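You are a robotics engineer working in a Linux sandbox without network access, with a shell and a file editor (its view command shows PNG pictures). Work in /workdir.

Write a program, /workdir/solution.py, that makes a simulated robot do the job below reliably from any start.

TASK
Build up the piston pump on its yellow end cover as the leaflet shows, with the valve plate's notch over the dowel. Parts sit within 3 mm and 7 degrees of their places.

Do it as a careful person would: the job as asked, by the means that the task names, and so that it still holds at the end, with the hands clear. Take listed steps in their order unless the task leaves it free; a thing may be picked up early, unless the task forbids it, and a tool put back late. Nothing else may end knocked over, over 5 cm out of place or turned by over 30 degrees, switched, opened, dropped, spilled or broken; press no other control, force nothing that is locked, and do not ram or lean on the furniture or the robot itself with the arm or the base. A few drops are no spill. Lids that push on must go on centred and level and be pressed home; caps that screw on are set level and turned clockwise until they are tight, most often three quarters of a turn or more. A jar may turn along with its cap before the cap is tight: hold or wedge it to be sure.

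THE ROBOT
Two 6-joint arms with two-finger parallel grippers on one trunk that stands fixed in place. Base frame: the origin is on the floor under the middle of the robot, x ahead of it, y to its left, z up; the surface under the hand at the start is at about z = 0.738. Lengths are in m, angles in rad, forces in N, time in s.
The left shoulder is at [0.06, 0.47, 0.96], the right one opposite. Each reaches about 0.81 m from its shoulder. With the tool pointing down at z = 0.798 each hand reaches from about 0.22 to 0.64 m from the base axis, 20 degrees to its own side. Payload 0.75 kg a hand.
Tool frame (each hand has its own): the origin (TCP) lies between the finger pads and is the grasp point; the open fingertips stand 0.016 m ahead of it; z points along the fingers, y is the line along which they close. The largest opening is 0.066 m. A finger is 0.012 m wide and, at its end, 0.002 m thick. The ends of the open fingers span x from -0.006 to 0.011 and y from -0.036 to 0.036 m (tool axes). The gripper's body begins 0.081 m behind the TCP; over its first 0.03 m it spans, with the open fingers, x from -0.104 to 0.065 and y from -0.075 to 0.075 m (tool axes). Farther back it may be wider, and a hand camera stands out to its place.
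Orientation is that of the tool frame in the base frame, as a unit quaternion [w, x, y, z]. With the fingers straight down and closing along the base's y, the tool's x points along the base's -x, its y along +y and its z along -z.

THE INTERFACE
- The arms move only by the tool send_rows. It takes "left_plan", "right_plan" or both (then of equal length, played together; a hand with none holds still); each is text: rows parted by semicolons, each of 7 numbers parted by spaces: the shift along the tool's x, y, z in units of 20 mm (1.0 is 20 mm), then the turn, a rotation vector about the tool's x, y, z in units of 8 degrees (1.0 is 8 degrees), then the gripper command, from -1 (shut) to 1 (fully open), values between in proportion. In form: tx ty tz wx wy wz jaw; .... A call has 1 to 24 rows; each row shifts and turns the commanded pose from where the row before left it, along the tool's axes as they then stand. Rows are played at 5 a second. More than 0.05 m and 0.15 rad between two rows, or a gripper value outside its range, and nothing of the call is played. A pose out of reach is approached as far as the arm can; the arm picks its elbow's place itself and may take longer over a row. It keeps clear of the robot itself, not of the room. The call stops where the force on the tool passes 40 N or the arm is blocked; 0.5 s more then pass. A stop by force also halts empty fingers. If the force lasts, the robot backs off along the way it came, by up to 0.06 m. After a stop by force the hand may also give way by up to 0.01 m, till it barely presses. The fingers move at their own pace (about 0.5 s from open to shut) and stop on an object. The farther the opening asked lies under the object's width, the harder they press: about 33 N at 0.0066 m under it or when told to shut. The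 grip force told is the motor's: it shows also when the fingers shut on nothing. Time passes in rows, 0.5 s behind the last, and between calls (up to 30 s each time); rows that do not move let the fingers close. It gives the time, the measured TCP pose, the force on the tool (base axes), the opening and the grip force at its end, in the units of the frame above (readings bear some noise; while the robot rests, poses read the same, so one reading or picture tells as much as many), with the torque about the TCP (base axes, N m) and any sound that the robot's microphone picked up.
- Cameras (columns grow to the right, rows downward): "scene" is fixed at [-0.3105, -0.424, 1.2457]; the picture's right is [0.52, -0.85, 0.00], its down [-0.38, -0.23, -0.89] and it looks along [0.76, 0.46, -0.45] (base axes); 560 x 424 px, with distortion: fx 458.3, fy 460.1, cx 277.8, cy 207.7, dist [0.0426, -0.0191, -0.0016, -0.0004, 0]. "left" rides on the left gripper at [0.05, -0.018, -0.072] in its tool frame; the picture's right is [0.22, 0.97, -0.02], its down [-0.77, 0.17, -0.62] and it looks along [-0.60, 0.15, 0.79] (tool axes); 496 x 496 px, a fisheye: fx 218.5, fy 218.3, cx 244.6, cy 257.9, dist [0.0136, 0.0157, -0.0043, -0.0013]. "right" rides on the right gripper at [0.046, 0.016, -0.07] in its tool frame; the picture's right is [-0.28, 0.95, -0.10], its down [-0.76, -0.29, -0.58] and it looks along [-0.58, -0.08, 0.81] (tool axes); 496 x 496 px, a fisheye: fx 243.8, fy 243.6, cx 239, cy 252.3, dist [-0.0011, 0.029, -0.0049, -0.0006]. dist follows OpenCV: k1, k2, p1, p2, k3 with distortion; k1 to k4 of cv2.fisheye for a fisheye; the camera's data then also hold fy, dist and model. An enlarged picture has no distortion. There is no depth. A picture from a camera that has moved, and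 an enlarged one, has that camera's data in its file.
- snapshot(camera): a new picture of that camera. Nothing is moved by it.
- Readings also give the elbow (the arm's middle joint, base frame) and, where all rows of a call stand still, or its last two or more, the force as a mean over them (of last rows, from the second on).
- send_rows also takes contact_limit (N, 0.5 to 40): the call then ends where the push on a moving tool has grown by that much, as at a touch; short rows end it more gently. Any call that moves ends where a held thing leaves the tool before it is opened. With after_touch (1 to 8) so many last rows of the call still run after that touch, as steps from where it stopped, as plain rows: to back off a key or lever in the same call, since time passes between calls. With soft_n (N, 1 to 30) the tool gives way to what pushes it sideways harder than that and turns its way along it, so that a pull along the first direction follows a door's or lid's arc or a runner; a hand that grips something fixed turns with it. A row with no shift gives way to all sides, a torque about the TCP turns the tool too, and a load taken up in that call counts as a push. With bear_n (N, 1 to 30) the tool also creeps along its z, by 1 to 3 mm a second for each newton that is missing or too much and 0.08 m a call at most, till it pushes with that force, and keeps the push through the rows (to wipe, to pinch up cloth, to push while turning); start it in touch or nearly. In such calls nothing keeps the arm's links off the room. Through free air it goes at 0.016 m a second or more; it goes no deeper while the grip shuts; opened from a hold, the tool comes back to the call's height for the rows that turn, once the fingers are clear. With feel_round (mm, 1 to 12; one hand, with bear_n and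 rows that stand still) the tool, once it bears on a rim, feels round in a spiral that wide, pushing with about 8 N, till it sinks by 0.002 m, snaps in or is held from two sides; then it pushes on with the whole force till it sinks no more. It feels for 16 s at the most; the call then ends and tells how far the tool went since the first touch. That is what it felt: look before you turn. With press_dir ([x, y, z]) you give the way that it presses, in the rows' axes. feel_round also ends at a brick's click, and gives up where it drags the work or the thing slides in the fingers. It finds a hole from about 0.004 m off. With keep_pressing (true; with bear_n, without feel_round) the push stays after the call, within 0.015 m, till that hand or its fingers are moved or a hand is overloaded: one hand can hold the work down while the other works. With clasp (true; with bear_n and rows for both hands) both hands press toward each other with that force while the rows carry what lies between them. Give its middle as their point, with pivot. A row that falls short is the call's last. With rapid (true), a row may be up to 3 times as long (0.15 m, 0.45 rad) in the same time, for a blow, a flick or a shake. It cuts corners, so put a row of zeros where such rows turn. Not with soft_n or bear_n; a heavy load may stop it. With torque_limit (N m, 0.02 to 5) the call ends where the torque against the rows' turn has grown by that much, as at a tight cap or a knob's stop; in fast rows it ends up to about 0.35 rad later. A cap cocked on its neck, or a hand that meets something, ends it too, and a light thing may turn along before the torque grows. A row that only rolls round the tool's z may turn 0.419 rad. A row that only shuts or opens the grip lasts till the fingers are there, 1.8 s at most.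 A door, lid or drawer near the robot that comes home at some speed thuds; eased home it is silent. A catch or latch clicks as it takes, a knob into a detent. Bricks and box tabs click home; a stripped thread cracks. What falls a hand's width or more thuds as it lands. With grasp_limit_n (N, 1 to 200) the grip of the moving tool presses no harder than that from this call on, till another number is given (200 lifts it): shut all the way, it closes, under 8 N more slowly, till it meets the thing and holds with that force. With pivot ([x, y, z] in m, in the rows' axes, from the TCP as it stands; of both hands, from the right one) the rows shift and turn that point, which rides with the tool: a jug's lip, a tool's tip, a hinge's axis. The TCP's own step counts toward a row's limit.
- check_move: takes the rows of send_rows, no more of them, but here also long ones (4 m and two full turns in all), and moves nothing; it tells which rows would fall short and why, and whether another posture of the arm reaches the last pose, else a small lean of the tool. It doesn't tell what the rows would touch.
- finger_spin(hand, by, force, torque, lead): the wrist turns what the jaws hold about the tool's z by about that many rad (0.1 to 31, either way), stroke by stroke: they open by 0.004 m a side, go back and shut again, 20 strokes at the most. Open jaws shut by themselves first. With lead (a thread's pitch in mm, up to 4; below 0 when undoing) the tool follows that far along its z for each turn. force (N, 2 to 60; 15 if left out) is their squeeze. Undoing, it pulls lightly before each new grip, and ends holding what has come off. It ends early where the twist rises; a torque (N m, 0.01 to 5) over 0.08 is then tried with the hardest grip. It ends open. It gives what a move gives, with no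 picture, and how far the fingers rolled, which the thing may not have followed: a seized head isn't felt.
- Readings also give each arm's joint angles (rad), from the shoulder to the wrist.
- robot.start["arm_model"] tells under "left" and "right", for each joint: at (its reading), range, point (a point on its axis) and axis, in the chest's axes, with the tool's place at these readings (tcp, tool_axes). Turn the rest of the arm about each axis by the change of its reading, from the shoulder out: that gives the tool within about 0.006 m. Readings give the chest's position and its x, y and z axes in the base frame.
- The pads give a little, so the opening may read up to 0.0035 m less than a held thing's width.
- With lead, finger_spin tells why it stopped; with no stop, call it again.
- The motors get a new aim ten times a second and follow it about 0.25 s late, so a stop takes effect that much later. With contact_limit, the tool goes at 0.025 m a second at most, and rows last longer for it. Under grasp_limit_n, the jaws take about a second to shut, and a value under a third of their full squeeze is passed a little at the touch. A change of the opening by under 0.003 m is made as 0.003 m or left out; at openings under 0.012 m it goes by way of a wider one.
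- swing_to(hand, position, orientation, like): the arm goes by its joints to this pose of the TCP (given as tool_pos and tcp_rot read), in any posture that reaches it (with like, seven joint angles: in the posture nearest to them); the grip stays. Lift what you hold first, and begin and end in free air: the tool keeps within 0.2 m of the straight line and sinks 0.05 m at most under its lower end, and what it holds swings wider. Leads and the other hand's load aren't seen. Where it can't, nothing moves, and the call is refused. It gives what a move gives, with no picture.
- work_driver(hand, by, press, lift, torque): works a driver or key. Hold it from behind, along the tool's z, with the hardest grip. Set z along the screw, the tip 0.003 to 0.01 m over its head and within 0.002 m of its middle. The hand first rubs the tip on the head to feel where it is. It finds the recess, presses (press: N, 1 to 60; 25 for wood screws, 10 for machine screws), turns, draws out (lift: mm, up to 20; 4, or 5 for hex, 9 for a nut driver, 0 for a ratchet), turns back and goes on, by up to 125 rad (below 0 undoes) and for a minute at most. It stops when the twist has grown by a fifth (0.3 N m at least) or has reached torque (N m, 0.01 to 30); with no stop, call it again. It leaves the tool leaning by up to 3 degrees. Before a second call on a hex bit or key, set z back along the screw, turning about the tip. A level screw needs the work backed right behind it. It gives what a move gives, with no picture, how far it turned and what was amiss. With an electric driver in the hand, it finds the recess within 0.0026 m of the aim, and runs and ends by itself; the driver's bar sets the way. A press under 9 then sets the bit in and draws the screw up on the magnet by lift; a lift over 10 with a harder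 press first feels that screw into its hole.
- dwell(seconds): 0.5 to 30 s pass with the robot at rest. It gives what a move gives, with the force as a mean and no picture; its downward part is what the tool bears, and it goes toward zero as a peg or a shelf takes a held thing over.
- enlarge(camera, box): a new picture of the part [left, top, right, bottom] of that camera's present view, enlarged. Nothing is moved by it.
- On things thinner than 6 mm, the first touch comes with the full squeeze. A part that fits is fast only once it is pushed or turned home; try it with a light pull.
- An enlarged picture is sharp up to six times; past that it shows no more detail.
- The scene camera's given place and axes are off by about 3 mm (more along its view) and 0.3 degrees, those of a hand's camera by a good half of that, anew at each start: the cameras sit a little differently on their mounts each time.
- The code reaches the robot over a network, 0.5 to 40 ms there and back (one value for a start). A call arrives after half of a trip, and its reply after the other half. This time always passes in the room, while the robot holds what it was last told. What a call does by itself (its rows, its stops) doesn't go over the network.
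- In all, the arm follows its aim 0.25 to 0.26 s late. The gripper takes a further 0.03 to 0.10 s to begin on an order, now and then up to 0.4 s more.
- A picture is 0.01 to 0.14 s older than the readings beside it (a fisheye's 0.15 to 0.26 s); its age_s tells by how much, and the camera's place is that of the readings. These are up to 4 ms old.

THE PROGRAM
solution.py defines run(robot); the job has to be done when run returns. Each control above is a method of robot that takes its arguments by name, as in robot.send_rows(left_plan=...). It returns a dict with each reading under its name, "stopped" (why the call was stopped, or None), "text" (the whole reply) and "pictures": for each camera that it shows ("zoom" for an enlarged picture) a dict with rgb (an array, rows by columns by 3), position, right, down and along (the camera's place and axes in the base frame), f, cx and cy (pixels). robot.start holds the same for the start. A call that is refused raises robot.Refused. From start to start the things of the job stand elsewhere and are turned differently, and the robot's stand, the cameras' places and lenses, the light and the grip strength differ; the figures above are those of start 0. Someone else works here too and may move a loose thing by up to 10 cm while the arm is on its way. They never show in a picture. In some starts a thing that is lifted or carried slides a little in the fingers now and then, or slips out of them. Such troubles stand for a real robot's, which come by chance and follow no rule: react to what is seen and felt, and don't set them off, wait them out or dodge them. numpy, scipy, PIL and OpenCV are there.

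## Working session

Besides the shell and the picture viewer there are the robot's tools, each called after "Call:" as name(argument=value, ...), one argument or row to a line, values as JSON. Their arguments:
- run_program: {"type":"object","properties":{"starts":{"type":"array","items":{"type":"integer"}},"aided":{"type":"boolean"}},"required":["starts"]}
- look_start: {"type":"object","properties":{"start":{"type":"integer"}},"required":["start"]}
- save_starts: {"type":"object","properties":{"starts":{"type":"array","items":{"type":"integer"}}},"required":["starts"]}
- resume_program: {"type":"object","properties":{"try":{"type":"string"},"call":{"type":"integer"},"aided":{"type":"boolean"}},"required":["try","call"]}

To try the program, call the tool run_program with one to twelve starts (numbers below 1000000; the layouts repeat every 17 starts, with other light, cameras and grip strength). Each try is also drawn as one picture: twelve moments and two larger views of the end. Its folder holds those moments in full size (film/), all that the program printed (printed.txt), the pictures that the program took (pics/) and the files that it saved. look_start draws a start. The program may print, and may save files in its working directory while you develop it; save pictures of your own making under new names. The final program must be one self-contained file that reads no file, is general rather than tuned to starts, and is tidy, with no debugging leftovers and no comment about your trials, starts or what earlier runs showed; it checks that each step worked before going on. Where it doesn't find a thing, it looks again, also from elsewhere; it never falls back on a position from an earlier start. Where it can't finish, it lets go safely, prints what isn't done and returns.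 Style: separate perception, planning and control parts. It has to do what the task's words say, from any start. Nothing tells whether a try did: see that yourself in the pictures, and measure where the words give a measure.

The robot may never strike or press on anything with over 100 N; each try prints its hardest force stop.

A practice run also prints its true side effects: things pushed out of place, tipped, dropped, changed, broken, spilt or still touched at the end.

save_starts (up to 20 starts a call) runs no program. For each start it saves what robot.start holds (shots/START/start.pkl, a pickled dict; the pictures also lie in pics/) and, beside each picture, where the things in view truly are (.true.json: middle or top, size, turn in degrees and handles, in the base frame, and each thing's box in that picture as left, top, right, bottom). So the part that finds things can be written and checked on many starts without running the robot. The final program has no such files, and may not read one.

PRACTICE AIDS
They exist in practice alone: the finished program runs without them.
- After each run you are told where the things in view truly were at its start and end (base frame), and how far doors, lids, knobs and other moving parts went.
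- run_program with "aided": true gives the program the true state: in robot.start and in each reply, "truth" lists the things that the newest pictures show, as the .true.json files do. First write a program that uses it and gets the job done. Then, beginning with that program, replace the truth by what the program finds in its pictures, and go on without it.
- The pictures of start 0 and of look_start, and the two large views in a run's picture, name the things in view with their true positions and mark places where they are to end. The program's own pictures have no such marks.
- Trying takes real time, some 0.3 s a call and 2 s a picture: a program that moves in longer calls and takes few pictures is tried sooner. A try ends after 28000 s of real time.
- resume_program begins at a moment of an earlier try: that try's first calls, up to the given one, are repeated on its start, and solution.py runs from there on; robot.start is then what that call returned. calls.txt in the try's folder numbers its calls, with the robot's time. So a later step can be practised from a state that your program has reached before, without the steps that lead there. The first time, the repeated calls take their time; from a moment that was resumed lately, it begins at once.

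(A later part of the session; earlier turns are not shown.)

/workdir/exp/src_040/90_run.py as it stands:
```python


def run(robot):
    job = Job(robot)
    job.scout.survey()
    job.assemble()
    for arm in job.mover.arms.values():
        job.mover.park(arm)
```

```bash
cd /workdir && cat src/74_handler.py && cat src/60_control.py
```

```text
class Handler:
    """Picks parts up and puts them down."""

    def __init__(self, bench, mover):
        self.bench, self.mover, self.planner = bench, mover, mover.planner
        self.origin = None    # the station and the heading of the latest pick
        self.bad_spots = []    # where putting something down has failed

    def station(self, thing, pose=None):
        """Where and how the fingers take a thing as it lies, or would take it in another pose."""
        kind, pose = thing.kind, thing.pose if pose is None else pose
        foot = pose[2, 3] - (kind.radius if lies(pose) else kind.height)
        heights = self.bench.heights_round(thing, pose[:3, 3])
        floor = max(height for height in heights if height <= max(foot + 3 * MM, min(heights)))
        depth, play = min(kind.grip_depth, max(pose[2, 3] - floor, kind.height) - MM), 13 * MM
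        if kind.slender and lies(thing.pose):
            depth, play = PROFILES[kind].grip_depth, 7 * MM
        return Station(pose, depth, min(2 * kind.radius + play, FULL_OPENING),
                       max(max(heights) + 8 * MM - foot, kind.grip_depth + 0.012, 0.02),
                       self.bench.solids(thing), kind.mass)

    def pick(self, thing, plan):
        """Takes a thing and lifts it clear; returns the arm that holds it."""
        arm, kind = self.mover.arms[plan.hand], thing.kind
        station = self._come_over(arm, thing, plan)
        goal = station.grip(plan.pick_heading, plan.lean)
        point = apply(inverse(goal), thing.top)
        arm.approach(shifted(goal, (station.depth + 2 * MM) * UP), point, 1.6 * MM)
        if arm.lower(goal, point, 7 * MM) > 3 * MM:
            raise Failed(f"the fingers do not get round the {kind.name}")
        arm.hold = inverse(arm.tool) @ thing.pose
        arm.hold[1, 3] = 0
        self.origin = station, plan.pick_heading
        try:
            arm.set_opening(2 * kind.radius - 3 * MM, rows=5)
            arm.set_opening(0.0)
            arm.held = thing
            self.check_grip(arm)
            self._loosen(arm)
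        except Failed:
            arm.held = None
            arm.set_opening(station.opening)
            raise
        arm.lift(station.rise, arm.foot, station.rise)
        self.check_grip(arm)
        return arm

    def _come_over(self, arm, thing, plan):
        """Brings the open fingers over a thing, looking on the way whether it is still there."""
        station = self.station(thing)
        safe = max(station.rise, self.bench.calibration.table + 0.072 + station.depth - station.top[2])
        for height in sorted({safe, station.depth + 0.012}, reverse=True):
            self.mover.travel(arm, station.grip(plan.pick_heading, plan.lean, height))
            arm.set_opening(station.opening)
            arm.settle()
            if not self.bench.observe(arm, thing, 10 * MM):
                self.bench.lose(thing)
                raise Failed(f"the {thing.kind.name} is no longer where it was")
            station = self.station(thing)
        return station

    def _loosen(self, arm):
        """Makes a gripped part ready to be lifted."""
        thing, kind = arm.held, arm.held.kind
        if thing.on_pedestal and kind.hole <= WIDEST_SPIGOT:
            self._tip(arm)
        for _ in range(2):
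            if self.planner.overload(arm.hand, arm.tool, arm.load) and thing.level and not thing.on_pedestal:
                points = np.vstack([hand_points(arm.opening),
                                    apply(arm.hold, cylinder_points(kind.radius, kind.height - 5 * MM, 3))])
                solids = [s for s in self.bench.solids(thing) if s.pose[2, 3] > thing.top[2] - kind.height + 3 * MM]
                arm.bear(self.planner.drag(arm.hand, arm.tool, arm.load, points, solids), 0.0)

    def _tip(self, arm):
        """Tips a gripped plate toward the board's middle, so that the board stays down, until it gives.

        A plate that sits tight on its spigot would take the board along if it were simply lifted.
        """
        start, axis = arm.tool, upright(arm.held.top, heading_of(arm.tool))
        way = -np.sign(apply(inverse(axis), self.bench.fixtures[0].pose[:3, 3])[1])
        for first, last, rows, loose in ((0, 7, 20, 5), (7, 8, 24, 5), (8, 9, 24, 5), (9, 10, 24, 4.1)):
            arm.bear([axis @ make_pose(rot_x(way * angle * DEG)) @ inverse(axis) @ start
                      for angle in np.linspace(first, last, rows)], 4.0)
            if self.bench.observe_held(arm) and tilt_of(arm.tool @ arm.hold) > loose * DEG:
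                return
        raise Failed(f"the {arm.held.kind.name} sits tight on its spigot")

    @staticmethod
    def check_grip(arm):
        if not arm.grips:
            raise Failed(f"the {arm.held.kind.name} is not in the fingers")

    @staticmethod
    def let_go(arm, station):
        thing, pose = arm.held, arm.tool @ arm.hold
        thing.pose, thing.level, thing.mark, arm.held = pose, None, None, None
        arm.set_opening(station.opening, rows=3)
        arm.lift(max(pose[2, 3] - arm.tool[2, 3] + FINGER_END, station.depth) + 0.01, arm.hold[:3, 3])

    def spots(self, thing, side):
        """Places on the bare table with room for a thing, from that side of the robot (or its middle) outward."""
        table, *solids = self.bench.solids(thing)
        places = np.insert(self.bench.chart.open_places(0.04), 2, table.pose[2, 3], axis=1)
        room = np.min([solid.distances(places + 5 * MM * UP) for solid in solids], axis=0) - thing.kind.radius
        costs = norm(places[:, :2] - [0.37, -0.17 * side], axis=1) + 3 * np.maximum(0.08 - room, 0)
        chosen = []
        for index in np.argsort(costs)[:150]:
            if room[index] > 0.03 and all(norm(places[index] - other) > 0.055 for other in chosen + self.bad_spots):
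                chosen.append(places[index])
        return chosen[:12]

    def set_down(self, arm, station, heading, symmetry=0):
        self.bad_spots.append(station.top - arm.held.kind.height * UP)
        self.mover.travel(arm, shifted(arm.placing(station.pose, heading, symmetry), 0.035 * UP), 0.7)
        arm.settle()
        self.bench.observe_held(arm)
        goal = arm.placing(station.pose, heading, symmetry)
        arm.follow(straight(arm.tool, shifted(goal, 0.025 * UP)), 0.4)
        arm.lower(shifted(goal, -1.2 * MM * UP), arm.foot, 6 * MM, 4.0)
        self.let_go(arm, station)
        self.bad_spots.pop()

    def _best_move(self, thing, spots, poses_at, onward):
        """The plan and the station for the first spot that has a pose with a finite `onward` cost, or None."""
        here = self.station(thing)
        for spot in spots:
            options = []
            for there in (self.station(thing, pose) for pose in poses_at(spot)):
                plan = self.planner.plan(here, there, SIDE, int(thing.kind.keyed))
                if plan and np.isfinite(cost := onward(there)):
                    options.append((cost + plan.cost, plan, there))
            if options:
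                return min(options, key=lambda option: option[0])[1:]
        return None

    def next_move(self, thing, hand, onward):
        """A move to where `onward` gives a finite cost, or else one that leads up to it, or None.

        A part that lies may have to be laid down another way round before it can be stood up.
        """
        kind, yaws = thing.kind, np.arange(6) * TURN / 6
        spots = [spot for side in (SIDE[hand], 0, -SIDE[hand]) for spot in self.spots(thing, side)[:7]]

        def standing(spot):
            return [upright(spot + kind.height * UP, yaw) for yaw in (yaws if kind.keyed else yaws[:1])]

        def lying(spot):
            profile = PROFILES[kind]
            return [self.bench.bedded(profile, upright(spot, yaw)) @ profile.to_part for yaw in yaws]

        def raising(station):
            middle = station.top - kind.height / 2 * station.pose[:3, 2]
            there = self.station(thing, upright([*middle[:2], self.bench.calibration.table + kind.height]))
            plan = self.planner.plan(station, there, SIDE, 0)
            return plan.cost if plan else np.inf

        move = self._best_move(thing, spots, standing, onward)
        if move is None and kind.slender and lies(thing.pose):
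            move = (self._best_move(thing, spots, standing, lambda station: 0.0)
                    or self._best_move(thing, spots, lying, raising))
        return move

    def relocate(self, thing, hand, onward):
        """Makes a thing's next move toward a place for that hand; tells whether there is one."""
        if move := self.next_move(thing, hand, onward):
            plan, there = move
            self.planner.tried_plans.append(plan)
            self.set_down(self.pick(thing, plan), there, plan.place_heading, int(thing.kind.keyed))
        return move is not None

    def empty(self, arm):
        """Puts aside what a hand holds after a mishap, or notes that it has dropped it."""
        arm.settle()
        thing = arm.held
        thing.pose = arm.tool @ arm.hold
        if arm.opening < 3 * MM:
            arm.held = None
            self.bench.lose(thing)
            return
        rise = self.station(thing).rise
        arm.lift(rise, arm.foot, rise)
        lean = np.arctan2(arm.hold[0, 2], -arm.hold[2, 2])
        for spot in self.spots(thing, SIDE[arm.hand]):
            station = self.station(thing, upright(spot + thing.kind.height * UP))
            cost, heading = min((self.planner.station_cost(arm.hand, station, heading, lean), heading)
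                                for heading in arm.chain.bearing(spot) + Planner.SPINS)
            if np.isfinite(cost):
                self.set_down(arm, station, heading)
                return
        self.set_down(arm, *self.origin)


# ------------------------------------------------------------------------------------------------
# Control
# ------------------------------------------------------------------------------------------------

class Failed(Exception):
    """A step did not work."""


class Hopeless(Failed):
    """Trying again would not help."""


TROUBLES = (Failed, np.linalg.LinAlgError, cv2.error)


def read_tool(reply, hand):
    w, x, y, z = reply[hand + "_tcp_rot"]
    return make_pose(Rotation.from_quat([x, y, z, w]).as_matrix(), reply[hand + "_tool_pos"])


class Slack:
    """Learns how far each joint's aim has to lead it.

    The lead is a slow drift, a sag under weight, friction against the way it goes, and an
    offset that comes anew whenever the robot is asked for another orientation.
    """

    FRICTION = np.array([4.5, 13, 7, 1.5, 1.5, 1.5]) * 1e-3
    OFFSET = np.array([2, 3, 4.5, 5, 5, 5]) * 1e-3
    NOISE = np.array([0.9, 2, 1.6, 1.5, 1.5, 1.5]) * 1e-3
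    BLOCKED = 0.07    # a joint that lags by more has met something

    def __init__(self):
        self.terms = np.outer(self.FRICTION, [0, 0, 1, 0])
        self.covariance = np.array([np.diag([0.01, 0.004, 0.3 * f, 0])**2 for f in self.FRICTION])

    def lead(self, torques, ways):
        return self.terms[:, 0] + self.terms[:, 1] * torques + self.terms[:, 2] * ways + self.terms[:, 3]

    def renew_offset(self):
        self.terms[:, 3] = self.covariance[:, 3] = self.covariance[:, :, 3] = 0
        self.covariance[:, 3, 3] = self.OFFSET**2

    def learn(self, leads, torques, ways, travel):
        if abs(leads - self.lead(torques, ways)).max() > self.BLOCKED:
            return
        for joint, (terms, covariance) in enumerate(zip(self.terms, self.covariance)):
            covariance[0, 0] += 0.004**2 * travel
            covariance[3, 3] += (0.5 * self.NOISE[joint])**2
            features = np.array([1, torques[joint], ways[joint], 1])
            surprise = leads[joint] - terms @ features
            if ways[joint]:
                gain = covariance @ features / (features @ covariance @ features + self.NOISE[joint]**2)
                terms += gain * surprise
                covariance -= np.outer(gain, features @ covariance)
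                terms[2] = max(terms[2], 0.2 * self.FRICTION[joint])
            else:
                terms[3] += surprise - np.clip(surprise, -terms[2], terms[2])


class Arm:
    """Moves one arm to true poses, works its gripper and takes its pictures."""

    ROW_SHIFT, ROW_TURN = 0.04, 0.13
    LEAST_MOVE = 0.0007
    IDLE_COST = np.array([150, 400, 200])
    STIFFNESS = np.array([210, 210, 200, 65, 70, 20])
    PRESS_GAIN = 550
    PRECISION = spread_of(0.25 * MM, 1.0 * MM, 0.7 * DEG, 1.0 * DEG)

    def __init__(self, robot, hand, calibration):
        self.robot, self.hand, self.calibration = robot, hand, calibration
        self.chain = CHAINS[hand]
        self.slack = Slack()
        self.jaw = 1.0
        self.held = None    # the thing in the fingers
        self.hold = None    # its pose in the tool frame
        self.lens = Lens(robot.start["pictures"][hand])
        self.partner = None
        self.forget_aim(robot.start)

    @property
    def load(self):
        return self.held.kind.mass if self.held else 0.0

    @property
    def stance(self):
        return Stance(self.hand, self.joints, self.load)

    @property
    def tool(self):
        return self.calibration.tool(self.stance)

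    @property
    def camera(self):
        return self.calibration.camera(self.stance)

    @property
    def foot(self):
        """The middle of the held part's lower end, in the tool frame."""
        return apply(self.hold, -self.held.kind.height * UP)

    @property
    def grips(self):
        """Whether the fingers stand as far apart as the held part is wide."""
        return -5.5 * MM < self.opening - 2 * self.held.kind.radius < 1.5 * MM

    def _read(self, reply):
        """Takes the joint angles that agree best with all of the rounded readings."""
        joints = np.delete(np.array(reply[self.hand + "_joint angles"], float), 2)
        back = inverse(self.chain.forward(joints))
        weights = np.array([10, 10, 10, 1, 1, 1])
        rows = np.vstack([adjoint(back) @ self.chain.screws(joints) * weights[:, None], np.eye(6)])
        wanted = np.append(to_motion(back @ read_tool(reply, self.hand)) * weights, np.zeros(6))
        self.joints = joints + np.linalg.lstsq(rows, wanted, rcond=None)[0]
        self.opening = reply[self.hand + "_width"]
        self.upward_force = reply[self.hand + "_ft_force"][2]

    def _call(self, control, **arguments):
        try:
            return getattr(self.robot, control)(**arguments)
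        except self.robot.Refused as refusal:
            raise Failed(str(refusal)) from refusal

    def _rows(self, start, end, jaw):
        motion = to_motion(inverse(self.chain.forward(start)) @ self.chain.forward(end))
        if norm(motion[:3]) > 0.049 or norm(motion[3:]) > 0.148:
            middle = (start + end) / 2
            return self._rows(start, middle, jaw) + self._rows(middle, end, jaw)
        return [" ".join(f"{v:.6f}" for v in (*motion[:3] / 0.02, *motion[3:] / (8 * DEG), jaw))]

    def _send(self, aims, jaws=None):
        """Plays one row for each set of joint aims."""
        rows = []
        for aim, jaw in zip(aims, [self.jaw] * len(aims) if jaws is None else jaws):
            aim = np.clip(self.aim + wrap(aim - self.aim), Chain.LOWER, Chain.UPPER)
            rows += self._rows(self.aim, aim, jaw)
            self.aim, self.jaw = aim, jaw
        for first in range(0, len(rows), 24):
            reply = self._call("send_rows", **{self.hand + "_plan": "; ".join(rows[first:first + 24])})
            self._read(reply)
            if reply["stopped"] or "out of reach" in reply["text"]:
                for arm in (self, self.partner) if reply["stopped"] else (self,):
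                    arm.forget_aim(reply)
                raise Failed(reply["stopped"] or "the arm cannot go there")

    def forget_aim(self, reply):
        """Notes that the aim is about where the arm is, as at the start and after a call that was cut short."""
        self._read(reply)
        self.aim, self.aim_known = self.joints, False

    def _restate_aim(self):
        """Gives the aim as a pose, as rows can only shift it."""
        pose = self.chain.forward(self.aim)
        x, y, z, w = Rotation.from_matrix(pose[:3, :3]).as_quat().tolist()
        self._read(self._call("swing_to", hand=self.hand, position=pose[:3, 3].tolist(), orientation=[w, x, y, z],
                              like=np.insert(self.aim, 2, 0.0).tolist()))
        self.aim_known = True

    def _lead(self, joints, ways):
        return self.slack.lead(self.chain.weight_torques(joints, self.load), ways)

    def _push_torques(self, joints, force):
        return self.chain.weight_torques(joints, force / 9.81) - self.chain.weight_torques(joints, 0)

    def _drive(self, aims, ways, free=True):
        """Plays the aims and, in free air, learns from where the joints end."""
        before = self.joints
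        self._send(aims)
        if free and self.aim_known:
            self.slack.learn(self.aim - self.joints, self.chain.weight_torques(self.joints, self.load),
                             ways * (abs(self.joints - before) > self.LEAST_MOVE), norm(self.joints - before))

    def _joints_for(self, tool):
        return self.calibration.joints(self.hand, tool, self.load)

    def follow(self, poses, speed=1.0):
        """Moves through the poses, starting and ending gently."""
        steps = [to_motion(inverse(a) @ b) for a, b in zip(poses, poses[1:])]
        rows = np.cumsum([0] + [max(norm(s[:3]) / self.ROW_SHIFT, norm(s[3:]) / self.ROW_TURN)
                                for s in steps]) / speed
        count = int(rows[-1]) + 3
        pace = np.minimum(np.minimum(np.arange(count), np.arange(count)[::-1]) + 1, 3)
        marks = np.append(0, np.cumsum(pace)) * rows[-1] / pace.sum()
        knots = np.unwrap([self._joints_for(tool) for tool in poses], axis=0)
        path = np.column_stack([np.interp(marks, rows, column) for column in knots.T])
        change = np.diff(path, axis=0)
        ways = np.sign(change) * (abs(change) > self.LEAST_MOVE)
        self.slack.renew_offset()
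        self._drive([joints + self._lead(joints, way) for joints, way in zip(path[1:], ways)], ways[-1])
        if not self.aim_known:
            self._restate_aim()

    def bear(self, poses, force):
        """Plays one row for each pose while the hand presses down with about that force."""
        aims = []
        for joints in map(self._joints_for, poses):
            torques = self._push_torques(joints, force)
            aims.append(joints + torques / self.STIFFNESS + self._lead(joints, np.clip(torques, -1, 1)))
        self._send(aims)

    def _best_shift(self, goal, point):
        """The shift of the aim that brings the point (in the tool frame) nearest to the goal.

        While one of the first three joints is held by friction, the wrist alone answers a shift,
        and tips the tool. Returns the shift, the way each joint goes, and the motion left over.
        """
        tool = self.tool
        wrist = apply(tool, -Chain.HAND * UP)
        screws = adjoint(upright(-wrist)) @ self.chain.screws(self._joints_for(tool))
        axes, carry = screws[3:, :3], screws[:3, :3]
        sliding = np.vstack([carry, np.zeros((3, 3))]) / self.PRECISION[:, None]
        stuck = np.vstack([skew(apply(tool, point) - wrist) @ axes, -axes]) / self.PRECISION[:, None]
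        wanted = np.append(-self.miss(goal, point), to_motion(goal @ inverse(tool))[3:]) / self.PRECISION
        low, high = ((self.joints + self._lead(self.joints, way) - self.aim)[:3] for way in (-1, 1))
        options = []
        for ways in map(np.array, itertools.product((-1, 0, 1), repeat=3)):
            change = np.where(ways > 0, high, low) * abs(ways)
            effect = np.vstack([np.where(ways, sliding, stuck), np.diag(np.where(ways, 1, self.IDLE_COST))])
            change += np.linalg.lstsq(effect, np.append(wanted - stuck @ change, np.zeros(3)), rcond=None)[0]
            idle = np.clip(change, low, high)
            left = wanted - sliding @ (change - idle) - stuck @ idle
            doubt = 0.2 * (sliding - stuck) * idle**2 / (high - low)
            moves = np.append(change - idle, -np.linalg.solve(screws[3:, 3:], axes @ change))
            options.append((left @ left + (doubt**2).sum(), carry @ change, np.sign(moves), left * self.PRECISION))
        return min(options, key=lambda option: option[0])[1:]

    def step(self, goal, point, free=True, push=0.0):
        """One short move toward a pose, keeping up a downward push; the aim is turned only if need be."""
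        if norm(self.miss(goal, point)[:2]) > 0.025:
            raise Failed("the arm does not follow")
        shift, ways, left = self._best_shift(goal, point)
        count = int(norm(self.miss(goal, point)) / (4 * MM if free else 2 * MM)) + 1
        shares = np.append(np.arange(1, count + 1) / count, 1)
        if norm(left[3:]) < 1.3 * DEG and abs(left[2]) < 2.5 * MM:
            aims = [self.chain.solve(shifted(self.chain.forward(self.aim), share * shift)) for share in shares]
        else:
            change = wrap(self._joints_for(goal) - self.joints)
            ways = np.sign(change)
            self.slack.renew_offset()
            lead = self._lead(self.joints, ways) + self._push_torques(self.joints, push) / self.STIFFNESS
            aims = [self.joints + share * change + lead for share in shares]
        self._drive(aims, ways, free)

    def placing(self, pose, heading, symmetry):
        """The tool pose that gives the held part a pose, with a heading near the given one."""
        turn = wrap(heading - heading_of(inverse(with_yaw(pose, 0)) @ pose @ inverse(self.hold)))
        if symmetry:
            turn -= wrap(turn, TURN / symmetry)
        return pose @ upright((0, 0, 0), turn) @ inverse(self.hold)

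    def miss(self, goal, point):
        return apply(self.tool, point) - apply(goal, point)

    def approach(self, goal, point, tolerance):
        """Comes down onto a pose in free air, and again from higher while the point ends too far aside."""
        for rise in np.array([0, 14, 14, 14, 14, 14]) * MM:
            if rise:
                self.step(shifted(goal, rise * UP), point)
            for height in np.array([36, 24, 14, 9, 5.5, 3, 1, 0]) * MM:
                if self.miss(goal, point)[2] > height + 0.7 * MM:
                    self.step(shifted(goal, height * UP), point)
                *aside, above = self.miss(goal, point)
                if above < 1.7 * MM and norm(aside) < tolerance:
                    return
                if above > height + 0.011:
                    raise Failed("something is in the way")
            tolerance *= 1.1

    def lower(self, goal, point, stride, force=6.0):
        """Goes down until the point is at the goal or something bears that force; returns the height left."""
        stalls, unloaded = 0, self.upward_force
        while (left := self.miss(goal, point)[2]) > 0.8 * MM:
            push = self.upward_force - unloaded
            if stalls > 5 or push > force + (0 if stalls > 1 else 8):
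                break
            drop = min(stride, 0.6 * left + 1.2 * MM, left + 0.3 * MM) + min(stalls, 2) * 1.5 * MM
            self.step(shifted(goal, (left - drop) * UP), point, False, max(push - 1, 0))
            stalls = stalls + 1 if left - self.miss(goal, point)[2] < 0.6 * MM else 0
        return left

    def press(self, goal, point, limit):
        """Pushes straight down, harder while the point lags, up to a force; returns the height left."""
        force, trim = 0.0, np.zeros(2)
        while (left := self.miss(goal, point)[2]) > 0 and force < limit:
            height = max(left - 5 * MM, -2.5 * MM)
            self.bear([shifted(goal, [*trim, height])], force)
            *aside, above = self.miss(goal, point)
            force = max(force + self.PRESS_GAIN * (above - height), 0)
            trim = 0.8 * trim - 0.7 * (aside - np.clip(aside, -0.8 * MM, 0.8 * MM))
        self.bear([self.tool] * 2, 0.0)
        return left

    def shove(self, goal, point):
        """Pushes sideways toward a pose, a little harder for as long as the point lags."""
        beyond = np.zeros(3)
        for _ in range(6):
            lag = -self.miss(goal, point) * [1, 1, 0]
            if norm(lag) < 0.9 * MM:
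                break
            beyond += 0.7 * lag
            self.step(shifted(goal, beyond), point, free=False)

    def lift(self, height, point, gentle=0.0):
        """Goes straight up, in short corrected steps over the first, gentle part of the way."""
        start = self.tool
        for rise in np.linspace(0, gentle, int(gentle / 0.011) + 2)[1:] if gentle else []:
            self.step(shifted(start, rise * UP), point, free=False)
        if height > gentle + 2 * MM:
            self.follow(straight(self.tool, shifted(start, height * UP)), 0.4)

    def settle(self):
        """Waits until the arm has stopped creeping."""
        for _ in range(4):
            before = self.tool
            self._send([self.aim])
            if norm(self.tool[:3, 3] - before[:3, 3]) < 0.35 * MM:
                return

    def set_opening(self, opening, rows=1):
        """Opens or closes the fingers over that many rows and waits for them."""
        jaw = float(np.clip(2 * opening / FULL_OPENING - 1, -1, 1))
        if abs(jaw - self.jaw) > 0.01:
            now = np.clip(2 * self.opening / FULL_OPENING - 1, -1, 1)
            jaws = [*np.linspace(now, jaw, rows + 1)[1:], jaw]
            self._send([self.aim] * len(jaws), jaws)

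    def _view(self, picture, plane):
        tool = camera_pose(picture) @ inverse(self.calibration.nominal_mounts[self.hand])
        stance = Stance(self.hand, self.chain.solve(tool), self.load)
        return View(picture, stance, self.calibration.mount(self.hand), self.opening,
                    inverse(self.calibration.camera(stance)) @ plane)

    def snapshot(self):
        picture = self._call("snapshot", camera=self.hand)["pictures"][self.hand]
        return self._view(picture, upright(self.calibration.table * UP))

    def zoom(self, pose, radius, depth):
        """An enlarged view of a disc and that depth under it; None if it is out of the picture."""
        local = inverse(self.camera) @ pose
        if local[2, 3] < np.cos(Lens.FIELD) * norm(local[:3, 3]):
            return None
        box = self.lens.box_round(apply(local, cylinder_points(radius, depth)))
        picture = self._call("enlarge", camera=self.hand, box=box)["pictures"]["zoom"]
        return self._view(picture, pose @ upright(-depth * UP))
```

```bash
cd /workdir && cat src/78_job.py src/90_run.py && sed -n 1,40p src/10_geometry.py
```

```text
class Job:
    """Fits the parts one after the other, and puts things in order after a mishap."""

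    TRIES = 8

    def __init__(self, robot):
        mounts = {hand: inverse(read_tool(robot.start, hand)) @ camera_pose(robot.start["pictures"][hand])
                  for hand in SIDE}
        self.calibration = Calibration(mounts)
        self.bench = Bench(self.calibration)
        self.pump = Pump(self.bench)
        self.planner = Planner(self.calibration)
        self.mover = Mover(robot, self.bench, self.planner)
        self.scout = Scout(self.bench, self.mover)
        self.steady = Steady(self.pump, self.mover)
        self.handler = Handler(self.bench, self.mover)
        self.fitter = Fitter(self.pump, self.mover, self.steady)
        self.plan = None    # how the latest part was taken to the pump

    def gather_pistons(self):
        """Moves the pistons that the right hand could hardly reach past the growing pump."""
        def onward(station):
            crowded = replace(station, solids=station.solids + self.pump.finished_solids())
            return 0.0 if self.planner.can_reach("right", crowded) else np.inf

        for piston in self.bench.all(PISTON):
            if onward(self.handler.station(piston)):
                self.handler.relocate(piston, "right", onward)

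    def choose(self, kind):
        """The part of that kind that is easiest to fit, and the way to do it; it is moved first if need be."""
        if not self.bench.all(kind, fitted=False):
            self.steady.leave()
            self.scout.survey()
        occupant = self.pump.occupant(kind)
        things = [occupant] if occupant else self.bench.all(kind, fitted=False)
        if not things:
            raise Hopeless(f"the {kind.name} cannot be found")

        def way(station):
            return self.planner.plan(station, self.pump.station(kind), ["right"] if kind is PISTON else SIDE,
                                     kind.symmetry)

        def onward(station):
            return plan.cost if (plan := way(station)) else np.inf

        for _ in range(4):
            if kind is PISTON:
                self.steady.stand_by()
            options = [(thing, plan) for thing in things
                       if not lies(thing.pose) and (plan := way(self.handler.station(thing)))]
            if options:
                return min(options, key=lambda option: option[1].cost)
            self.steady.leave()
            hand = "right" if kind is PISTON else self.mover.nearest_arm(things[0].top).hand
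            if not any(self.handler.relocate(thing, hand, onward) for thing in things):
                break
        for thing in things:
            self.bench.lose(thing)
        raise Failed(f"the {kind.name} is out of reach")

    def fit_next(self):
        kind = self.pump.to_do()[0]
        if kind is not PISTON and self.steady.present:
            self.steady.stand_by()
            self.steady.leave()
        thing = self.pump.occupant(kind)
        if thing and self.pump.is_started(thing):
            self.steady.stand_by()
        elif thing is None or not self.pump.is_home(thing):
            thing, self.plan = self.choose(kind)
            self.planner.tried_plans.append(self.plan)
            if kind is PISTON and thing is self.pump.occupant(kind):
                self.steady.hold()
            arm = self.handler.pick(thing, self.plan)
            self.fitter.insert(arm, self.plan.place_heading)
            self.handler.let_go(arm, self.pump.station(kind))
        self.fitter.finish(thing, self.plan)

    def empty_hands(self):
        for arm in self.mover.arms.values():
            if arm.held:
                if self.steady.gripping:
                    self.steady.relax()
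                    self.steady.hold()
                self.handler.empty(arm)
        self.steady.leave()

    def recover(self):
        """Empties the hands and finds out how things stand."""
        self.empty_hands()
        if self.bench.fixtures and self.pump.to_do():
            self.scout.check_cover()
            kind = self.pump.to_do()[0]
            thing = Thing(kind, self.pump.seat(kind))
            if self.plan and self.bench.lost_near(kind, thing.top):
                self.bench.things.append(thing)
                if not self.fitter.inspect(thing, self.plan):
                    self.bench.lose(thing)
            self.scout.search()

    def withdraw(self):
        self.empty_hands()
        for arm in self.mover.arms.values():
            self.mover.park(arm)

    def attempt(self, step):
        """Runs a step until it works, and recovers in between."""
        for count in range(1, self.TRIES + 1):
            try:
                if count > 1:
                    self.recover()
                step()
                self.planner.tried_plans = []
                return
            except TROUBLES as trouble:
                if count == self.TRIES or isinstance(trouble, Hopeless):
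                    raise
                print(f"Trying again: {trouble}")

    def assemble(self):
        self.attempt(self.scout.survey)
        self.attempt(self.gather_pistons)
        while self.pump.to_do():
            self.attempt(self.fit_next)


def run(robot):
    job = Job(robot)
    try:
        job.assemble()
        print("The pump is built up.")
    except TROUBLES as trouble:
        print(f"Stopping, as {trouble}. Not fitted: {', '.join(kind.name for kind in job.pump.to_do())}.")
    for _ in range(3):
        try:
            job.withdraw()
            return
        except TROUBLES as trouble:
            print(f"The hands are not clear yet: {trouble}")
"""Build up the rotating group of an axial piston pump on its end cover.

The parts go on in the leaflet's order: valve plate, drive shaft, cylinder barrel, spring, ball
guide, retainer plate, seven pistons, thrust plate.

Geometry     rigid motions, the arms' kinematics and the shapes of the hand and the parts.
Perception   finds parts by fitting their edges in the hand cameras' pictures, and learns from
             the same fits how far the hands truly lie from their readings.
Planning     chooses hands, grips and paths that are within reach and clear of everything.
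Control      drives the soft arms along those paths and closes the loop on their readings.
Job          looks, picks, fits and checks, one part after the other.
"""
import functools
import heapq
import itertools
from copy import copy
from dataclasses import dataclass, replace

import cv2
import numpy as np
from scipy.spatial.transform import Rotation

# ------------------------------------------------------------------------------------------------
# Geometry
# ------------------------------------------------------------------------------------------------

MM = 1e-3
DEG = np.pi / 180
TURN = 2 * np.pi
UP = np.array([0.0, 0.0, 1.0])
SIDE = {"left": -1, "right": 1}
OTHER = {"left": "right", "right": "left"}
norm = np.linalg.norm


def rot_x(angle):
    c, s = np.cos(angle), np.sin(angle)
    return np.array([[1, 0, 0], [0, c, -s], [0, s, c]])
```

```bash
cd /workdir && cat src/55_pump.py && cat dev/hooks.py dev/resume.py && cat tools/build.sh && cat tools/t.sh
```

```text
class Pump:
    """Where the parts belong, given those that are fitted so far."""

    BEARING_DEPTH = 11 * MM    # the shaft has some play, and leans about a point that far under the cover's face

    def __init__(self, bench):
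        self.bench = bench

    def part(self, kind):
        return self.bench.all(kind, fitted=True)[0]

    def to_do(self):
        """The kinds of the parts that are still to be fitted, in their order."""
        return ORDER[sum(thing.fitted for thing in self.bench.things if thing.kind is not COVER):]

    def guides(self, kind):
        """The fitted parts that a part has to be lined up with."""
        kinds = {VALVE: [], SHAFT: [], RETAINER: [SHAFT, BARREL], PISTON: []}.get(kind, [SHAFT])
        return [self.part(other) for other in (COVER, *kinds)]

    def runout(self):
        """The level way from the cover's axis to the top of the leaning shaft."""
        return (self.part(SHAFT).top - self.part(COVER).top) * [1, 1, 0]

    def seat(self, kind):
        """The pose in which the next part of that kind belongs."""
        cover = self.part(COVER)
        if kind is PISTON:
            position = apply(self.part(RETAINER).pose, BORES[len(self.bench.all(PISTON, fitted=True))])
        elif kind in (VALVE, SHAFT):
            position = cover.top
        else:
            share = (self.mouth(kind) + self.BEARING_DEPTH) / (SHAFT.seated + self.BEARING_DEPTH)
            position = cover.top + share * self.runout()
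        yaw = yaw_of(self.part(BARREL).pose if kind is RETAINER else cover.pose)
        return upright([*position[:2], cover.top[2] + kind.seated], yaw)

    def height_of(self, thing):
        """How far a part that comes next is over its seat."""
        return thing.top[2] - self.seat(thing.kind)[2, 3]

    def occupant(self, kind):
        """The part of that kind that rests over the next seat and does not count as fitted, or None."""
        return next((thing for thing in self.bench.all(kind, fitted=False)
                     if level_distance(thing.pose, self.seat(kind)) < 9 * MM and not lies(thing.pose)), None)

    def is_started(self, thing):
        """Whether a part is a piston whose tip has entered the barrel."""
        tip = PISTON.seated - PISTON.height
        return thing.kind is PISTON and tip + self.height_of(thing) < BARREL.seated - 5 * MM

    def is_home(self, thing):
        kind, seat = thing.kind, self.seat(thing.kind)
        if kind is VALVE and (abs(wrap(yaw_of(thing.pose) - yaw_of(seat))) > 6 * DEG
                              or level_distance(thing.pose, seat) > 1.5 * MM):
            return False
        if kind is THRUST and norm(self.runout()) > 2.3 * MM:
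            return False
        return (self.height_of(thing) < {VALVE: 1.1, PISTON: 1.3, SPRING: 5}.get(kind, 2.6) * MM
                and tilt_of(thing.pose) < 6 * DEG)

    def accept(self, thing):
        """Counts a part that is home as fitted."""
        thing.pose = upright(thing.top - self.height_of(thing) * UP, yaw_of(thing.pose))
        thing.level, thing.fitted = COVER.height + thing.kind.seated, True

    def finished_solids(self):
        cover = self.part(COVER).pose
        return [Solid(shifted(cover, kind.seated * UP), kind.seated, kind.radius) for kind in (SHAFT, THRUST)]

    @staticmethod
    def leeway(kind):
        """How well a part has to be lined up before it is lowered."""
        return {VALVE: 1.0, BARREL: 2.0, RETAINER: 0.9, PISTON: 1.2}.get(kind, 1.3) * MM

    @staticmethod
    def mouth(kind):
        """How high over the cover's face a part first meets what guides it."""
        return {VALVE: 6 * MM, SHAFT: 3.5 * MM, RETAINER: GUIDE.seated, PISTON: RETAINER.seated}.get(kind, SHAFT.seated)

    def entry(self, kind):
        """How far over its seat a part is then."""
        return self.mouth(kind) + kind.height - kind.seated

    @staticmethod
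    def hover(kind):
        """How far over its seat a part has to be to move freely over the pump."""
        tallest = VALVE.seated if kind in (VALVE, SHAFT) else SHAFT.seated
        return tallest + 0.014 + kind.height - kind.seated

    @staticmethod
    def release(kind):
        """How far over its seat a part is let go; the fingers have no room between the pistons' heads."""
        return 12 * MM if kind is PISTON else 0.0

    def station(self, kind):
        return Station(shifted(self.seat(kind), self.release(kind) * UP), kind.grip_depth,
                       min(2 * kind.radius + 8 * MM, FULL_OPENING), self.hover(kind) - self.release(kind),
                       self.bench.solids(self.occupant(kind)), kind.mass)


# ---- development hooks ----
import pickle, time, traceback
cv2.setNumThreads(1)
np.set_printoptions(precision=2, suppress=True, linewidth=220)
PICS=[];LOG=[];CALL=[0];TRUTH=[];NOW=[0.];JOB=[None];T0=time.time()
class _Robot:
    def __init__(s,r): s._r=r;s.start=r.start;s.Refused=r.Refused;s.note(r.start)
    def note(s,rep):
        for t in rep.get('truth',[]) or []:
            TRUTH[:]=[o for o in TRUTH if not(o['name']==t['name'] and ('piston' not in t['name'] or 'block' in t['name'] or norm(np.subtract(o['centre'],t['centre']))<.005))]+[t]
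    def __getattr__(s,n):
        def f(**k):
            rep=getattr(s._r,n)(**k);CALL[0]+=1;s.note(rep);NOW[0]=rep.get('time',NOW[0])
            for c,p in (rep.get('pictures') or {}).items(): p['call']=CALL[0];p['cam']=c;PICS.append(CALL[0])
            if 'out of reach' in rep.get('text',''): say('REPLY',[l for l in rep['text'].split('\n') if 'reach' in l])
            if rep.get('stopped') or 'ound' in rep.get('text','').replace('round',''): say('REPLY',rep.get('stopped'),[l for l in rep['text'].split('\n') if 'ound' in l])
            return rep
        return f
TRACE=open('trace.txt','w')
def say(*a): print('%4d %4.0f/%.0f'%(CALL[0],NOW[0],time.time()-T0),*a,flush=True,file=TRACE)
def wrapm(cls,name,after=None,before=None):
    old=getattr(cls,name)
    def f(*a,**k):
        if before: before(*a,**k)
        r=old(*a,**k)
        if after: after(r,*a,**k)
        return r
    setattr(cls,name,f)
def _v(r,v,p,st,mount,op,plane):
    v.pic={k:x for k,x in p.items() if k!='rgb'};v.op=op
    LOG.append(dict(t='view',pic=v.pic,hand=st.hand,joints=st.joints,load=st.load,mount=mount,op=op,plane=plane,cam=JOB[0].calibration.camera(st),table=JOB[0].calibration.table))
wrapm(View,'__init__',_v)
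wrapm(Job,'__init__',before=lambda j,r:JOB.__setitem__(0,j))
_locate=locate
def locate(view,kind,guess,reach,yaws,lifts=(0.,),tilt=.5*DEG):
    f=_locate(view,kind,guess,reach,yaws,lifts,tilt)
    LOG.append(dict(t='fit',pic=view.pic,kind=kind.name if kind not in ROTORS else 'rotor%d'%ROTORS.index(kind),guess=guess,reach=reach,yaws=yaws,lifts=lifts,tilt=tilt,clear=cv2.imencode('.png',view.clear)[1],pose=f and f.pose,q=f and f.quality,cam=JOB[0].calibration.camera(view.stance)))
    if f: d=to_motion(inverse(guess)@f.pose);say('  fit',view.stance.hand[0],kind.name,'q%.2f'%f.quality,d[:3]/MM,d[3:]/DEG)
    else: say('  fit',kind.name,None)
    return f
wrapm(Arm,'_send',lambda r,a,*x:LOG.append(dict(t='send',call=CALL[0],hand=a.hand,aim=a.aim,joints=a.joints,tool=a.tool,op=a.opening,terms=a.slack.terms.copy(),load=a.load,ft=a._ft)))
wrapm(Arm,'_read',lambda r,a,rep:setattr(a,'_ft',np.r_[rep[a.hand+'_ft_force'],rep[a.hand+'_ft_torque']]))
wrapm(Arm,'_drive',lambda r,a,path,ways,*x:LOG[-1].update(ways=ways,n=len(path)))
wrapm(Arm,'_best_shift',lambda r,a,*x:setattr(a,'_b',r))
def _st(r,a,g,p,*x,**k):
    LOG[-1].update(miss=a.miss(g,p),turn=to_motion(inverse(g)@a.tool)[3:],b=a._b);say('    step',a.miss(g,p)/MM,LOG[-1]['turn']/DEG,'f %.1f'%a.upward_force)
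wrapm(Arm,'step',_st)
wrapm(Arm,'follow',lambda r,a,P,*x,**k:say('    follow',P[-1][:3,3]/MM,(a.tool[:3,3]-P[-1][:3,3])/MM))
wrapm(Arm,'set_opening',lambda r,a,o,*x,**k:say('    open %.1f -> %.1f'%(o/MM,a.opening/MM)))
wrapm(Handler,'pick',before=lambda j,t,p,*x,**k:say('PICK',t.kind.name,t.top/MM,p.hand,'lean %.0f head %.0f -> %.0f cost %.2f'%(p.lean/DEG,wrap(p.pick_heading)/DEG,wrap(p.place_heading)/DEG,p.cost),'real %.0f cpu %.0f'%(time.time()-T0,time.process_time())))
wrapm(Bench,'record',lambda r,b,t,f,*x,**k:say('  rec',t.kind.name,t.top/MM,'%.1f'%(yaw_of(t.pose)/DEG),'dz %.1f'%((b.pose_of(f)[2,3]-t.top[2])/MM)))
wrapm(Bench,'observe_held',lambda r,b,a:say('  HELD',a.held.kind.name,r,to_motion(a.hold@inverse(a._h))[3:]/DEG,(a.hold-a._h)[:3,3]/MM,'tilt %.1f'%(tilt_of(a.tool@a.hold)/DEG),'M %.2f'%norm(a._ft[3:5])),lambda b,a:setattr(a,'_h',a.hold))
def _sw(r,b,a,w):
    LOG.append(dict(t='swing',call=CALL[0],tool=a.tool,hold=a._h,cam=w.camera));say('SWING',r,to_motion(a.hold@inverse(a._h))[3:]/DEG)
wrapm(Bench,'observe_swing',_sw,lambda b,a,w:setattr(a,'_h',a.hold))
wrapm(Bench,'observe_lying',lambda r,b,a,t:say('LYING',t.kind.name,r,t.top/MM,t.pose[:3,2]))
wrapm(Fitter,'_enter',lambda r,j,a,*x:say('ENTER',r))
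wrapm(Handler,'set_down',before=lambda j,a,st,*x:say('SETDOWN',a.hand,a.held.kind.name,st.top/MM))
wrapm(Job,'recover',before=lambda j:(say('RECOVER'),_ck(j,'rk')))
wrapm(Arm,'approach',lambda r,a,g,p,t:say('  APPROACH',a.miss(g,p)/MM))
wrapm(Fitter,'insert',lambda r,j,a,*x:say('INSERT',a.held.kind.name,r))
wrapm(Bench,'observe_rotor',lambda r,b,a:say('  ROTOR',a.hand,r,(b.all(RETAINER)[0].top-b.all(COVER)[0].top)/MM,'%.1f'%(yaw_of(b.all(RETAINER)[0].pose)/DEG)))
wrapm(Bench,'find_over',lambda r,b,a,t,seat,*x:say('SITS',t.kind.name,None if not r else (t.pose-seat)[:3,3]/MM,'' if not r else '%.1f'%(wrap(yaw_of(t.pose)-yaw_of(seat),TURN/max(t.kind.symmetry,1))/DEG)))
wrapm(Bench,'record_loose',lambda r,b,t,f:t.level or say('  ODD',t.kind.name,t.top/MM,'tilt %.1f'%(tilt_of(t.pose)/DEG)))
wrapm(Arm,'lower',lambda r,a,*x,**k:say('  LOWER %.1f f %.1f -> %.1f'%(r/MM,a._f0,a.upward_force)),lambda a,*x,**k:setattr(a,'_f0',a.upward_force))
wrapm(Steady,'hold',lambda r,s:say('STEADY %.0f %.0f F%.0f'%(s.heading/DEG,s.lean/DEG,s.force),s.arm._ft))
wrapm(Arm,'_restate_aim',lambda r,a:say('RESTATE',a.hand,(a.tool-a._t)[:3,3]/MM),lambda a:setattr(a,'_t',a.tool))
wrapm(Arm,'press',lambda r,a,g,p,l:say('  PRESS left %.1f force %.1f'%(r/MM,l),a.miss(g,p)/MM))
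wrapm(Arm,'bear',lambda r,a,P,f:say('    bear',a.hand[0],'%.1f'%f,a.tool[2,3]/MM,(a.tool-P[-1])[:3,3]/MM,a.upward_force))
wrapm(Failed,'__init__',lambda r,e,*x:say('TROUBLE',*x))
class _P(pickle.Pickler):
    def persistent_id(s,o):
        if isinstance(o,_Robot): return 'ROBOT'
        if isinstance(o,Kind) or (isinstance(o,type) and globals().get(o.__name__) is o): return [k for k,v in globals().items() if v is o][0]
class _U(pickle.Unpickler):
    def persistent_load(s,n): return globals()[n]
def _ck(j,n='ck'): say('CHECKPOINT',n,j.pump.to_do()[0].name);j._rec=n=='rk';_P(open('ck_%d.pkl'%CALL[0],'wb'),1).dump(j)
wrapm(Job,'fit_next',before=_ck)
wrapm(Job,'gather_pistons',before=_ck)
_run=run
def run(robot):
    try: _run(_Robot(robot))
    except BaseException: print(traceback.format_exc()[-300:]);say(traceback.format_exc())
    finally:
        c=JOB[0].calibration
        say('END real %.0f cpu %.0f'%(time.time()-T0,time.process_time()))
        pickle.dump(dict(log=LOG,piccalls=PICS,truth=TRUTH,errors=c.errors,table=c.table,mounts=c.nominal_mounts,things=[(t.kind.name,t.pose,t.fitted) for t in JOB[0].bench.things]),open('log.pkl','wb'))
wrapm(Arm,'shove',lambda r,a,g,p:say('  SHOVE',a._m/MM,'->',a.miss(g,p)/MM),lambda a,g,p:setattr(a,'_m',a.miss(g,p)))
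wrapm(Fitter,'_sink',before=lambda f,a,h:a.held.kind is THRUST and say('SINK from',f.pump.runout()/MM))
wrapm(Pump,'is_home',lambda r,p,t:t.kind not in (PISTON,VALVE,SHAFT) and say('RUNOUT',t.kind.name,r,(t.top-p.part(COVER).top)[:2]/MM,'shaft',p.runout()[:2]/MM,'%.2f'%(norm(p.runout())/MM)))
def _load(robot):
    global ROBOT
    import base64,zlib,io
    ROBOT=robot;job=JOB[0]=_U(io.BytesIO(zlib.decompress(base64.b64decode(CK)))).load();CALL[0]=CKCALL
    for h,a in job.mover.arms.items(): a.partner=job.mover.arms[OTHER[h]];a.__dict__.setdefault('aim_known',False)
    for k,v in dict(ahead=0.,gripping=False,force=6.).items(): job.steady.__dict__.setdefault(k,v)
    job.handler.bad_spots=[]
    return job
def _run(robot):
    job=_load(robot)
    first=[job._rec]
    def step():
        if first and first.pop(): raise Failed('resumed')
        if job.pump.to_do()[0] is VALVE: job.gather_pistons()
    job.attempt(step)
    for _ in range(globals().get('NPARTS',99)):
        if job.pump.to_do(): job.attempt(job.fit_next)
    job.withdraw()
#!/bin/bash
# [CK=runs/X/ck_N.pkl] build.sh [dev files...]  -> solution.py
cd /workdir; cat src/[0-9]*.py > solution.py
if [ -n "$CK" ]; then python3 -c "
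import base64,zlib,re
print('\n\nCK=%r;CKCALL=%s'%(base64.b64encode(zlib.compress(open('$CK','rb').read())),re.findall(r'ck_(\d+)','$CK')[0]))" >> solution.py; fi
for f in "$@"; do cat dev/$f.py >> solution.py; done; python3 -c "import ast;ast.parse(open('solution.py').read())" && wc -l solution.py
#!/bin/bash
# t.sh PATTERN [run prefix] [width]
grep -hE "$1" /workdir/runs/${2:-$(ls /workdir/runs | tail -1 | cut -c1-3)*}/trace.txt | sed -E "s#^ *([0-9]+) +[0-9]+/[0-9]+#\1#" | sed 's/\(\.[0-9]\)[0-9]* /\1 /g; s/\(\.[0-9]\)[0-9]*\]/\1]/g; s/  */ /g; s/\[ /[/g; s/ \]/]/g' | cut -c1-${3:-130}
```

```bash
cd /workdir && ls runs/066_start253 | head -50; grep -n "" runs/066_start253/trace.txt | sed -n '1,400p' | grep -E "PICK|HELD|SITS|LOWER|TROUBLE|CHECKPOINT|PLAN" | cut -c1-220 | head -80; cat runs/066_start253/printed.txt | head -30
```

```text
calls.txt
ck_123.pkl
ck_168.pkl
ck_224.pkl
ck_282.pkl
ck_285.pkl
ck_288.pkl
ck_291.pkl
ck_295.pkl
ck_299.pkl
ck_302.pkl
film
film.png
log.pkl
pics
printed.txt
solution.py
trace.txt
121: 123  121/156 CHECKPOINT ck valve plate
122: 123  121/156 CHECKPOINT ck valve plate
123: 123  121/157 PICK valve plate [347.5   32.77 768.96] right lean 27 head 84 -> 56 cost 1.12 real 157 cpu 15
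138: 136  141/175   LOWER -1.5 f 2.2 -> 2.0
147: 145  154/194   HELD valve plate True [-0.79  0.1  -0.32] [ 1.6  -0.   -0.75] tilt 0.6 M 0.11
152: 149  156/200   HELD valve plate True [ 0.11 -0.23 -0.03] [ 0.01  0.05 -0.08] tilt 0.2 M 0.05
166: 161  170/216   LOWER 0.3 f 0.9 -> 0.7
168: 161  170/216   LOWER 0.8 f 0.7 -> 0.7
178: 168  176/225 SITS valve plate [-0.16 -0.22 -0.01] -0.1
179: 168  176/225 CHECKPOINT ck drive shaft
180: 168  176/226 PICK drive shaft [ 568.43 -399.35  876.06] right lean 27 head -7 -> 26 cost 0.04 real 226 cpu 17
200: 187  204/249   LOWER -1.8 f 2.0 -> 2.2
211: 198  220/270   HELD drive shaft True [0.02 0.03 0.01] [ 1.52  0.21 -0.11] tilt 0.1 M 0.13
216: 202  223/274   HELD drive shaft True [0.01 0.02 0.01] [-0.04 -0.04  0.16] tilt 0.2 M 0.06
226: 210  232/285   LOWER -0.1 f -2.2 -> -1.5
233: 215  239/295   LOWER -0.9 f -1.5 -> -3.0
244: 224  247/303 SITS drive shaft [ 0.13 -0.15 -0.55] -0.0
245: 224  247/303 CHECKPOINT ck cylinder barrel
246: 224  247/304 PICK cylinder barrel [564.19  53.65 786.55] left lean 44 head -18 -> -37 cost 4.45 real 304 cpu 19
265: 240  266/320   LOWER -2.1 f 2.3 -> 3.3
275: 250  285/346   HELD cylinder barrel True [-0.16 -0.01  0.79] [-0.53  0.35 -1.02] tilt 0.8 M 0.08
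282: 256  289/353   HELD cylinder barrel True [-0.1   0.18 -0.08] [-0.04  0.04 -0.3 ] tilt 0.3 M 0.02
292: 264  298/366   LOWER -2.9 f -4.0 -> -3.3
307: 277  323/409   LOWER 6.8 f -3.3 -> 1.3
313: 282  339/439 TROUBLE stopped in row 14 (left hand): the force on the tool passed its limit at 40 N (the readings are from after the stop); the commanded pose is now the measured one
315: 282  339/439 CHECKPOINT rk cylinder barrel
318: 285  344/448 TROUBLE stopped in row 10 (left hand): the force on the tool passed its limit at 40 N (the readings are from after the stop); the commanded pose is now the measured one
320: 285  344/448 CHECKPOINT rk cylinder barrel
323: 288  350/456 TROUBLE stopped in row 8 (left hand): the force on the tool passed its limit at 40 N (the readings are from after the stop); the commanded pose is now the measured one
325: 288  350/456 CHECKPOINT rk cylinder barrel
328: 291  354/465 TROUBLE stopped in row 8 (left hand): the force on the tool passed its limit at 40 N (the readings are from after the stop); the commanded pose is now the measured one
330: 291  354/465 CHECKPOINT rk cylinder barrel
334: 295  362/477 TROUBLE stopped in row 4 (left hand): the force on the tool passed its limit at 40 N (the readings are from after the stop); the commanded pose is now the measured one
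336: 295  362/477 CHECKPOINT rk cylinder barrel
340: 299  371/494 TROUBLE stopped in row 16 (left hand): the force on the tool passed its limit at 40 N (the readings are from after the stop); the commanded pose is now the measured one
342: 299  371/494 CHECKPOINT rk cylinder barrel
345: 302  375/502 TROUBLE stopped in row 6 (left hand): the force on the tool passed its limit at 40 N (the readings are from after the stop); the commanded pose is now the measured one
347: 302  375/502 CHECKPOINT rk cylinder barrel
350: 305  380/511 TROUBLE stopped in row 8 (left hand): the force on the tool passed its limit at 40 N (the readings are from after the stop); the commanded pose is now the measured one
354: 309  388/524 TROUBLE stopped in row 9 (left hand): the force on the tool passed its limit at 40 N (the readings are from after the stop); the commanded pose is now the measured one
359: 314  400/546 TROUBLE stopped in row 17 (left hand): the force on the tool passed its limit at 40 N (the readings are from after the stop); the commanded pose is now the measured one
362: 317  406/555 TROUBLE stopped in row 8 (left hand): the force on the tool passed its limit at 40 N (the readings are from after the stop); the commanded pose is now the measured one
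Trying again: stopped in row 14 (left hand): the force on the tool passed its limit at 40 N (the readings are from after the stop); the commanded pose is now the measured one
Trying again: stopped in row 10 (left hand): the force on the tool passed its limit at 40 N (the readings are from after the stop); the commanded pose is now the measured one
Trying again: stopped in row 8 (left hand): the force on the tool passed its limit at 40 N (the readings are from after the stop); the commanded pose is now the measured one
Trying again: stopped in row 8 (left hand): the force on the tool passed its limit at 40 N (the readings are from after the stop); the commanded pose is now the measured one
Trying again: stopped in row 4 (left hand): the force on the tool passed its limit at 40 N (the readings are from after the stop); the commanded pose is now the measured one
Trying again: stopped in row 16 (left hand): the force on the tool passed its limit at 40 N (the readings are from after the stop); the commanded pose is now the measured one
Trying again: stopped in row 6 (left hand): the force on the tool passed its limit at 40 N (the readings are from after the stop); the commanded pose is now the measured one
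Stopping, as stopped in row 8 (left hand): the force on the tool passed its limit at 40 N (the readings are from after the stop); the commanded pose is now the measured one. Not fitted: cylinder barrel, spring, ball guide, retainer plate, piston, piston, piston, piston, piston, piston, piston, thrust plate.
The hands are not clear yet: stopped in row 9 (left hand): the force on the tool passed its limit at 40 N (the readings are from after the stop); the commanded pose is now the measured one
The hands are not clear yet: stopped in row 17 (left hand): the force on the tool passed its limit at 40 N (the readings are from after the stop); the commanded pose is now the measured one
The hands are not clear yet: stopped in row 8 (left hand): the force on the tool passed its limit at 40 N (the readings are from after the stop); the commanded pose is now the measured one
```

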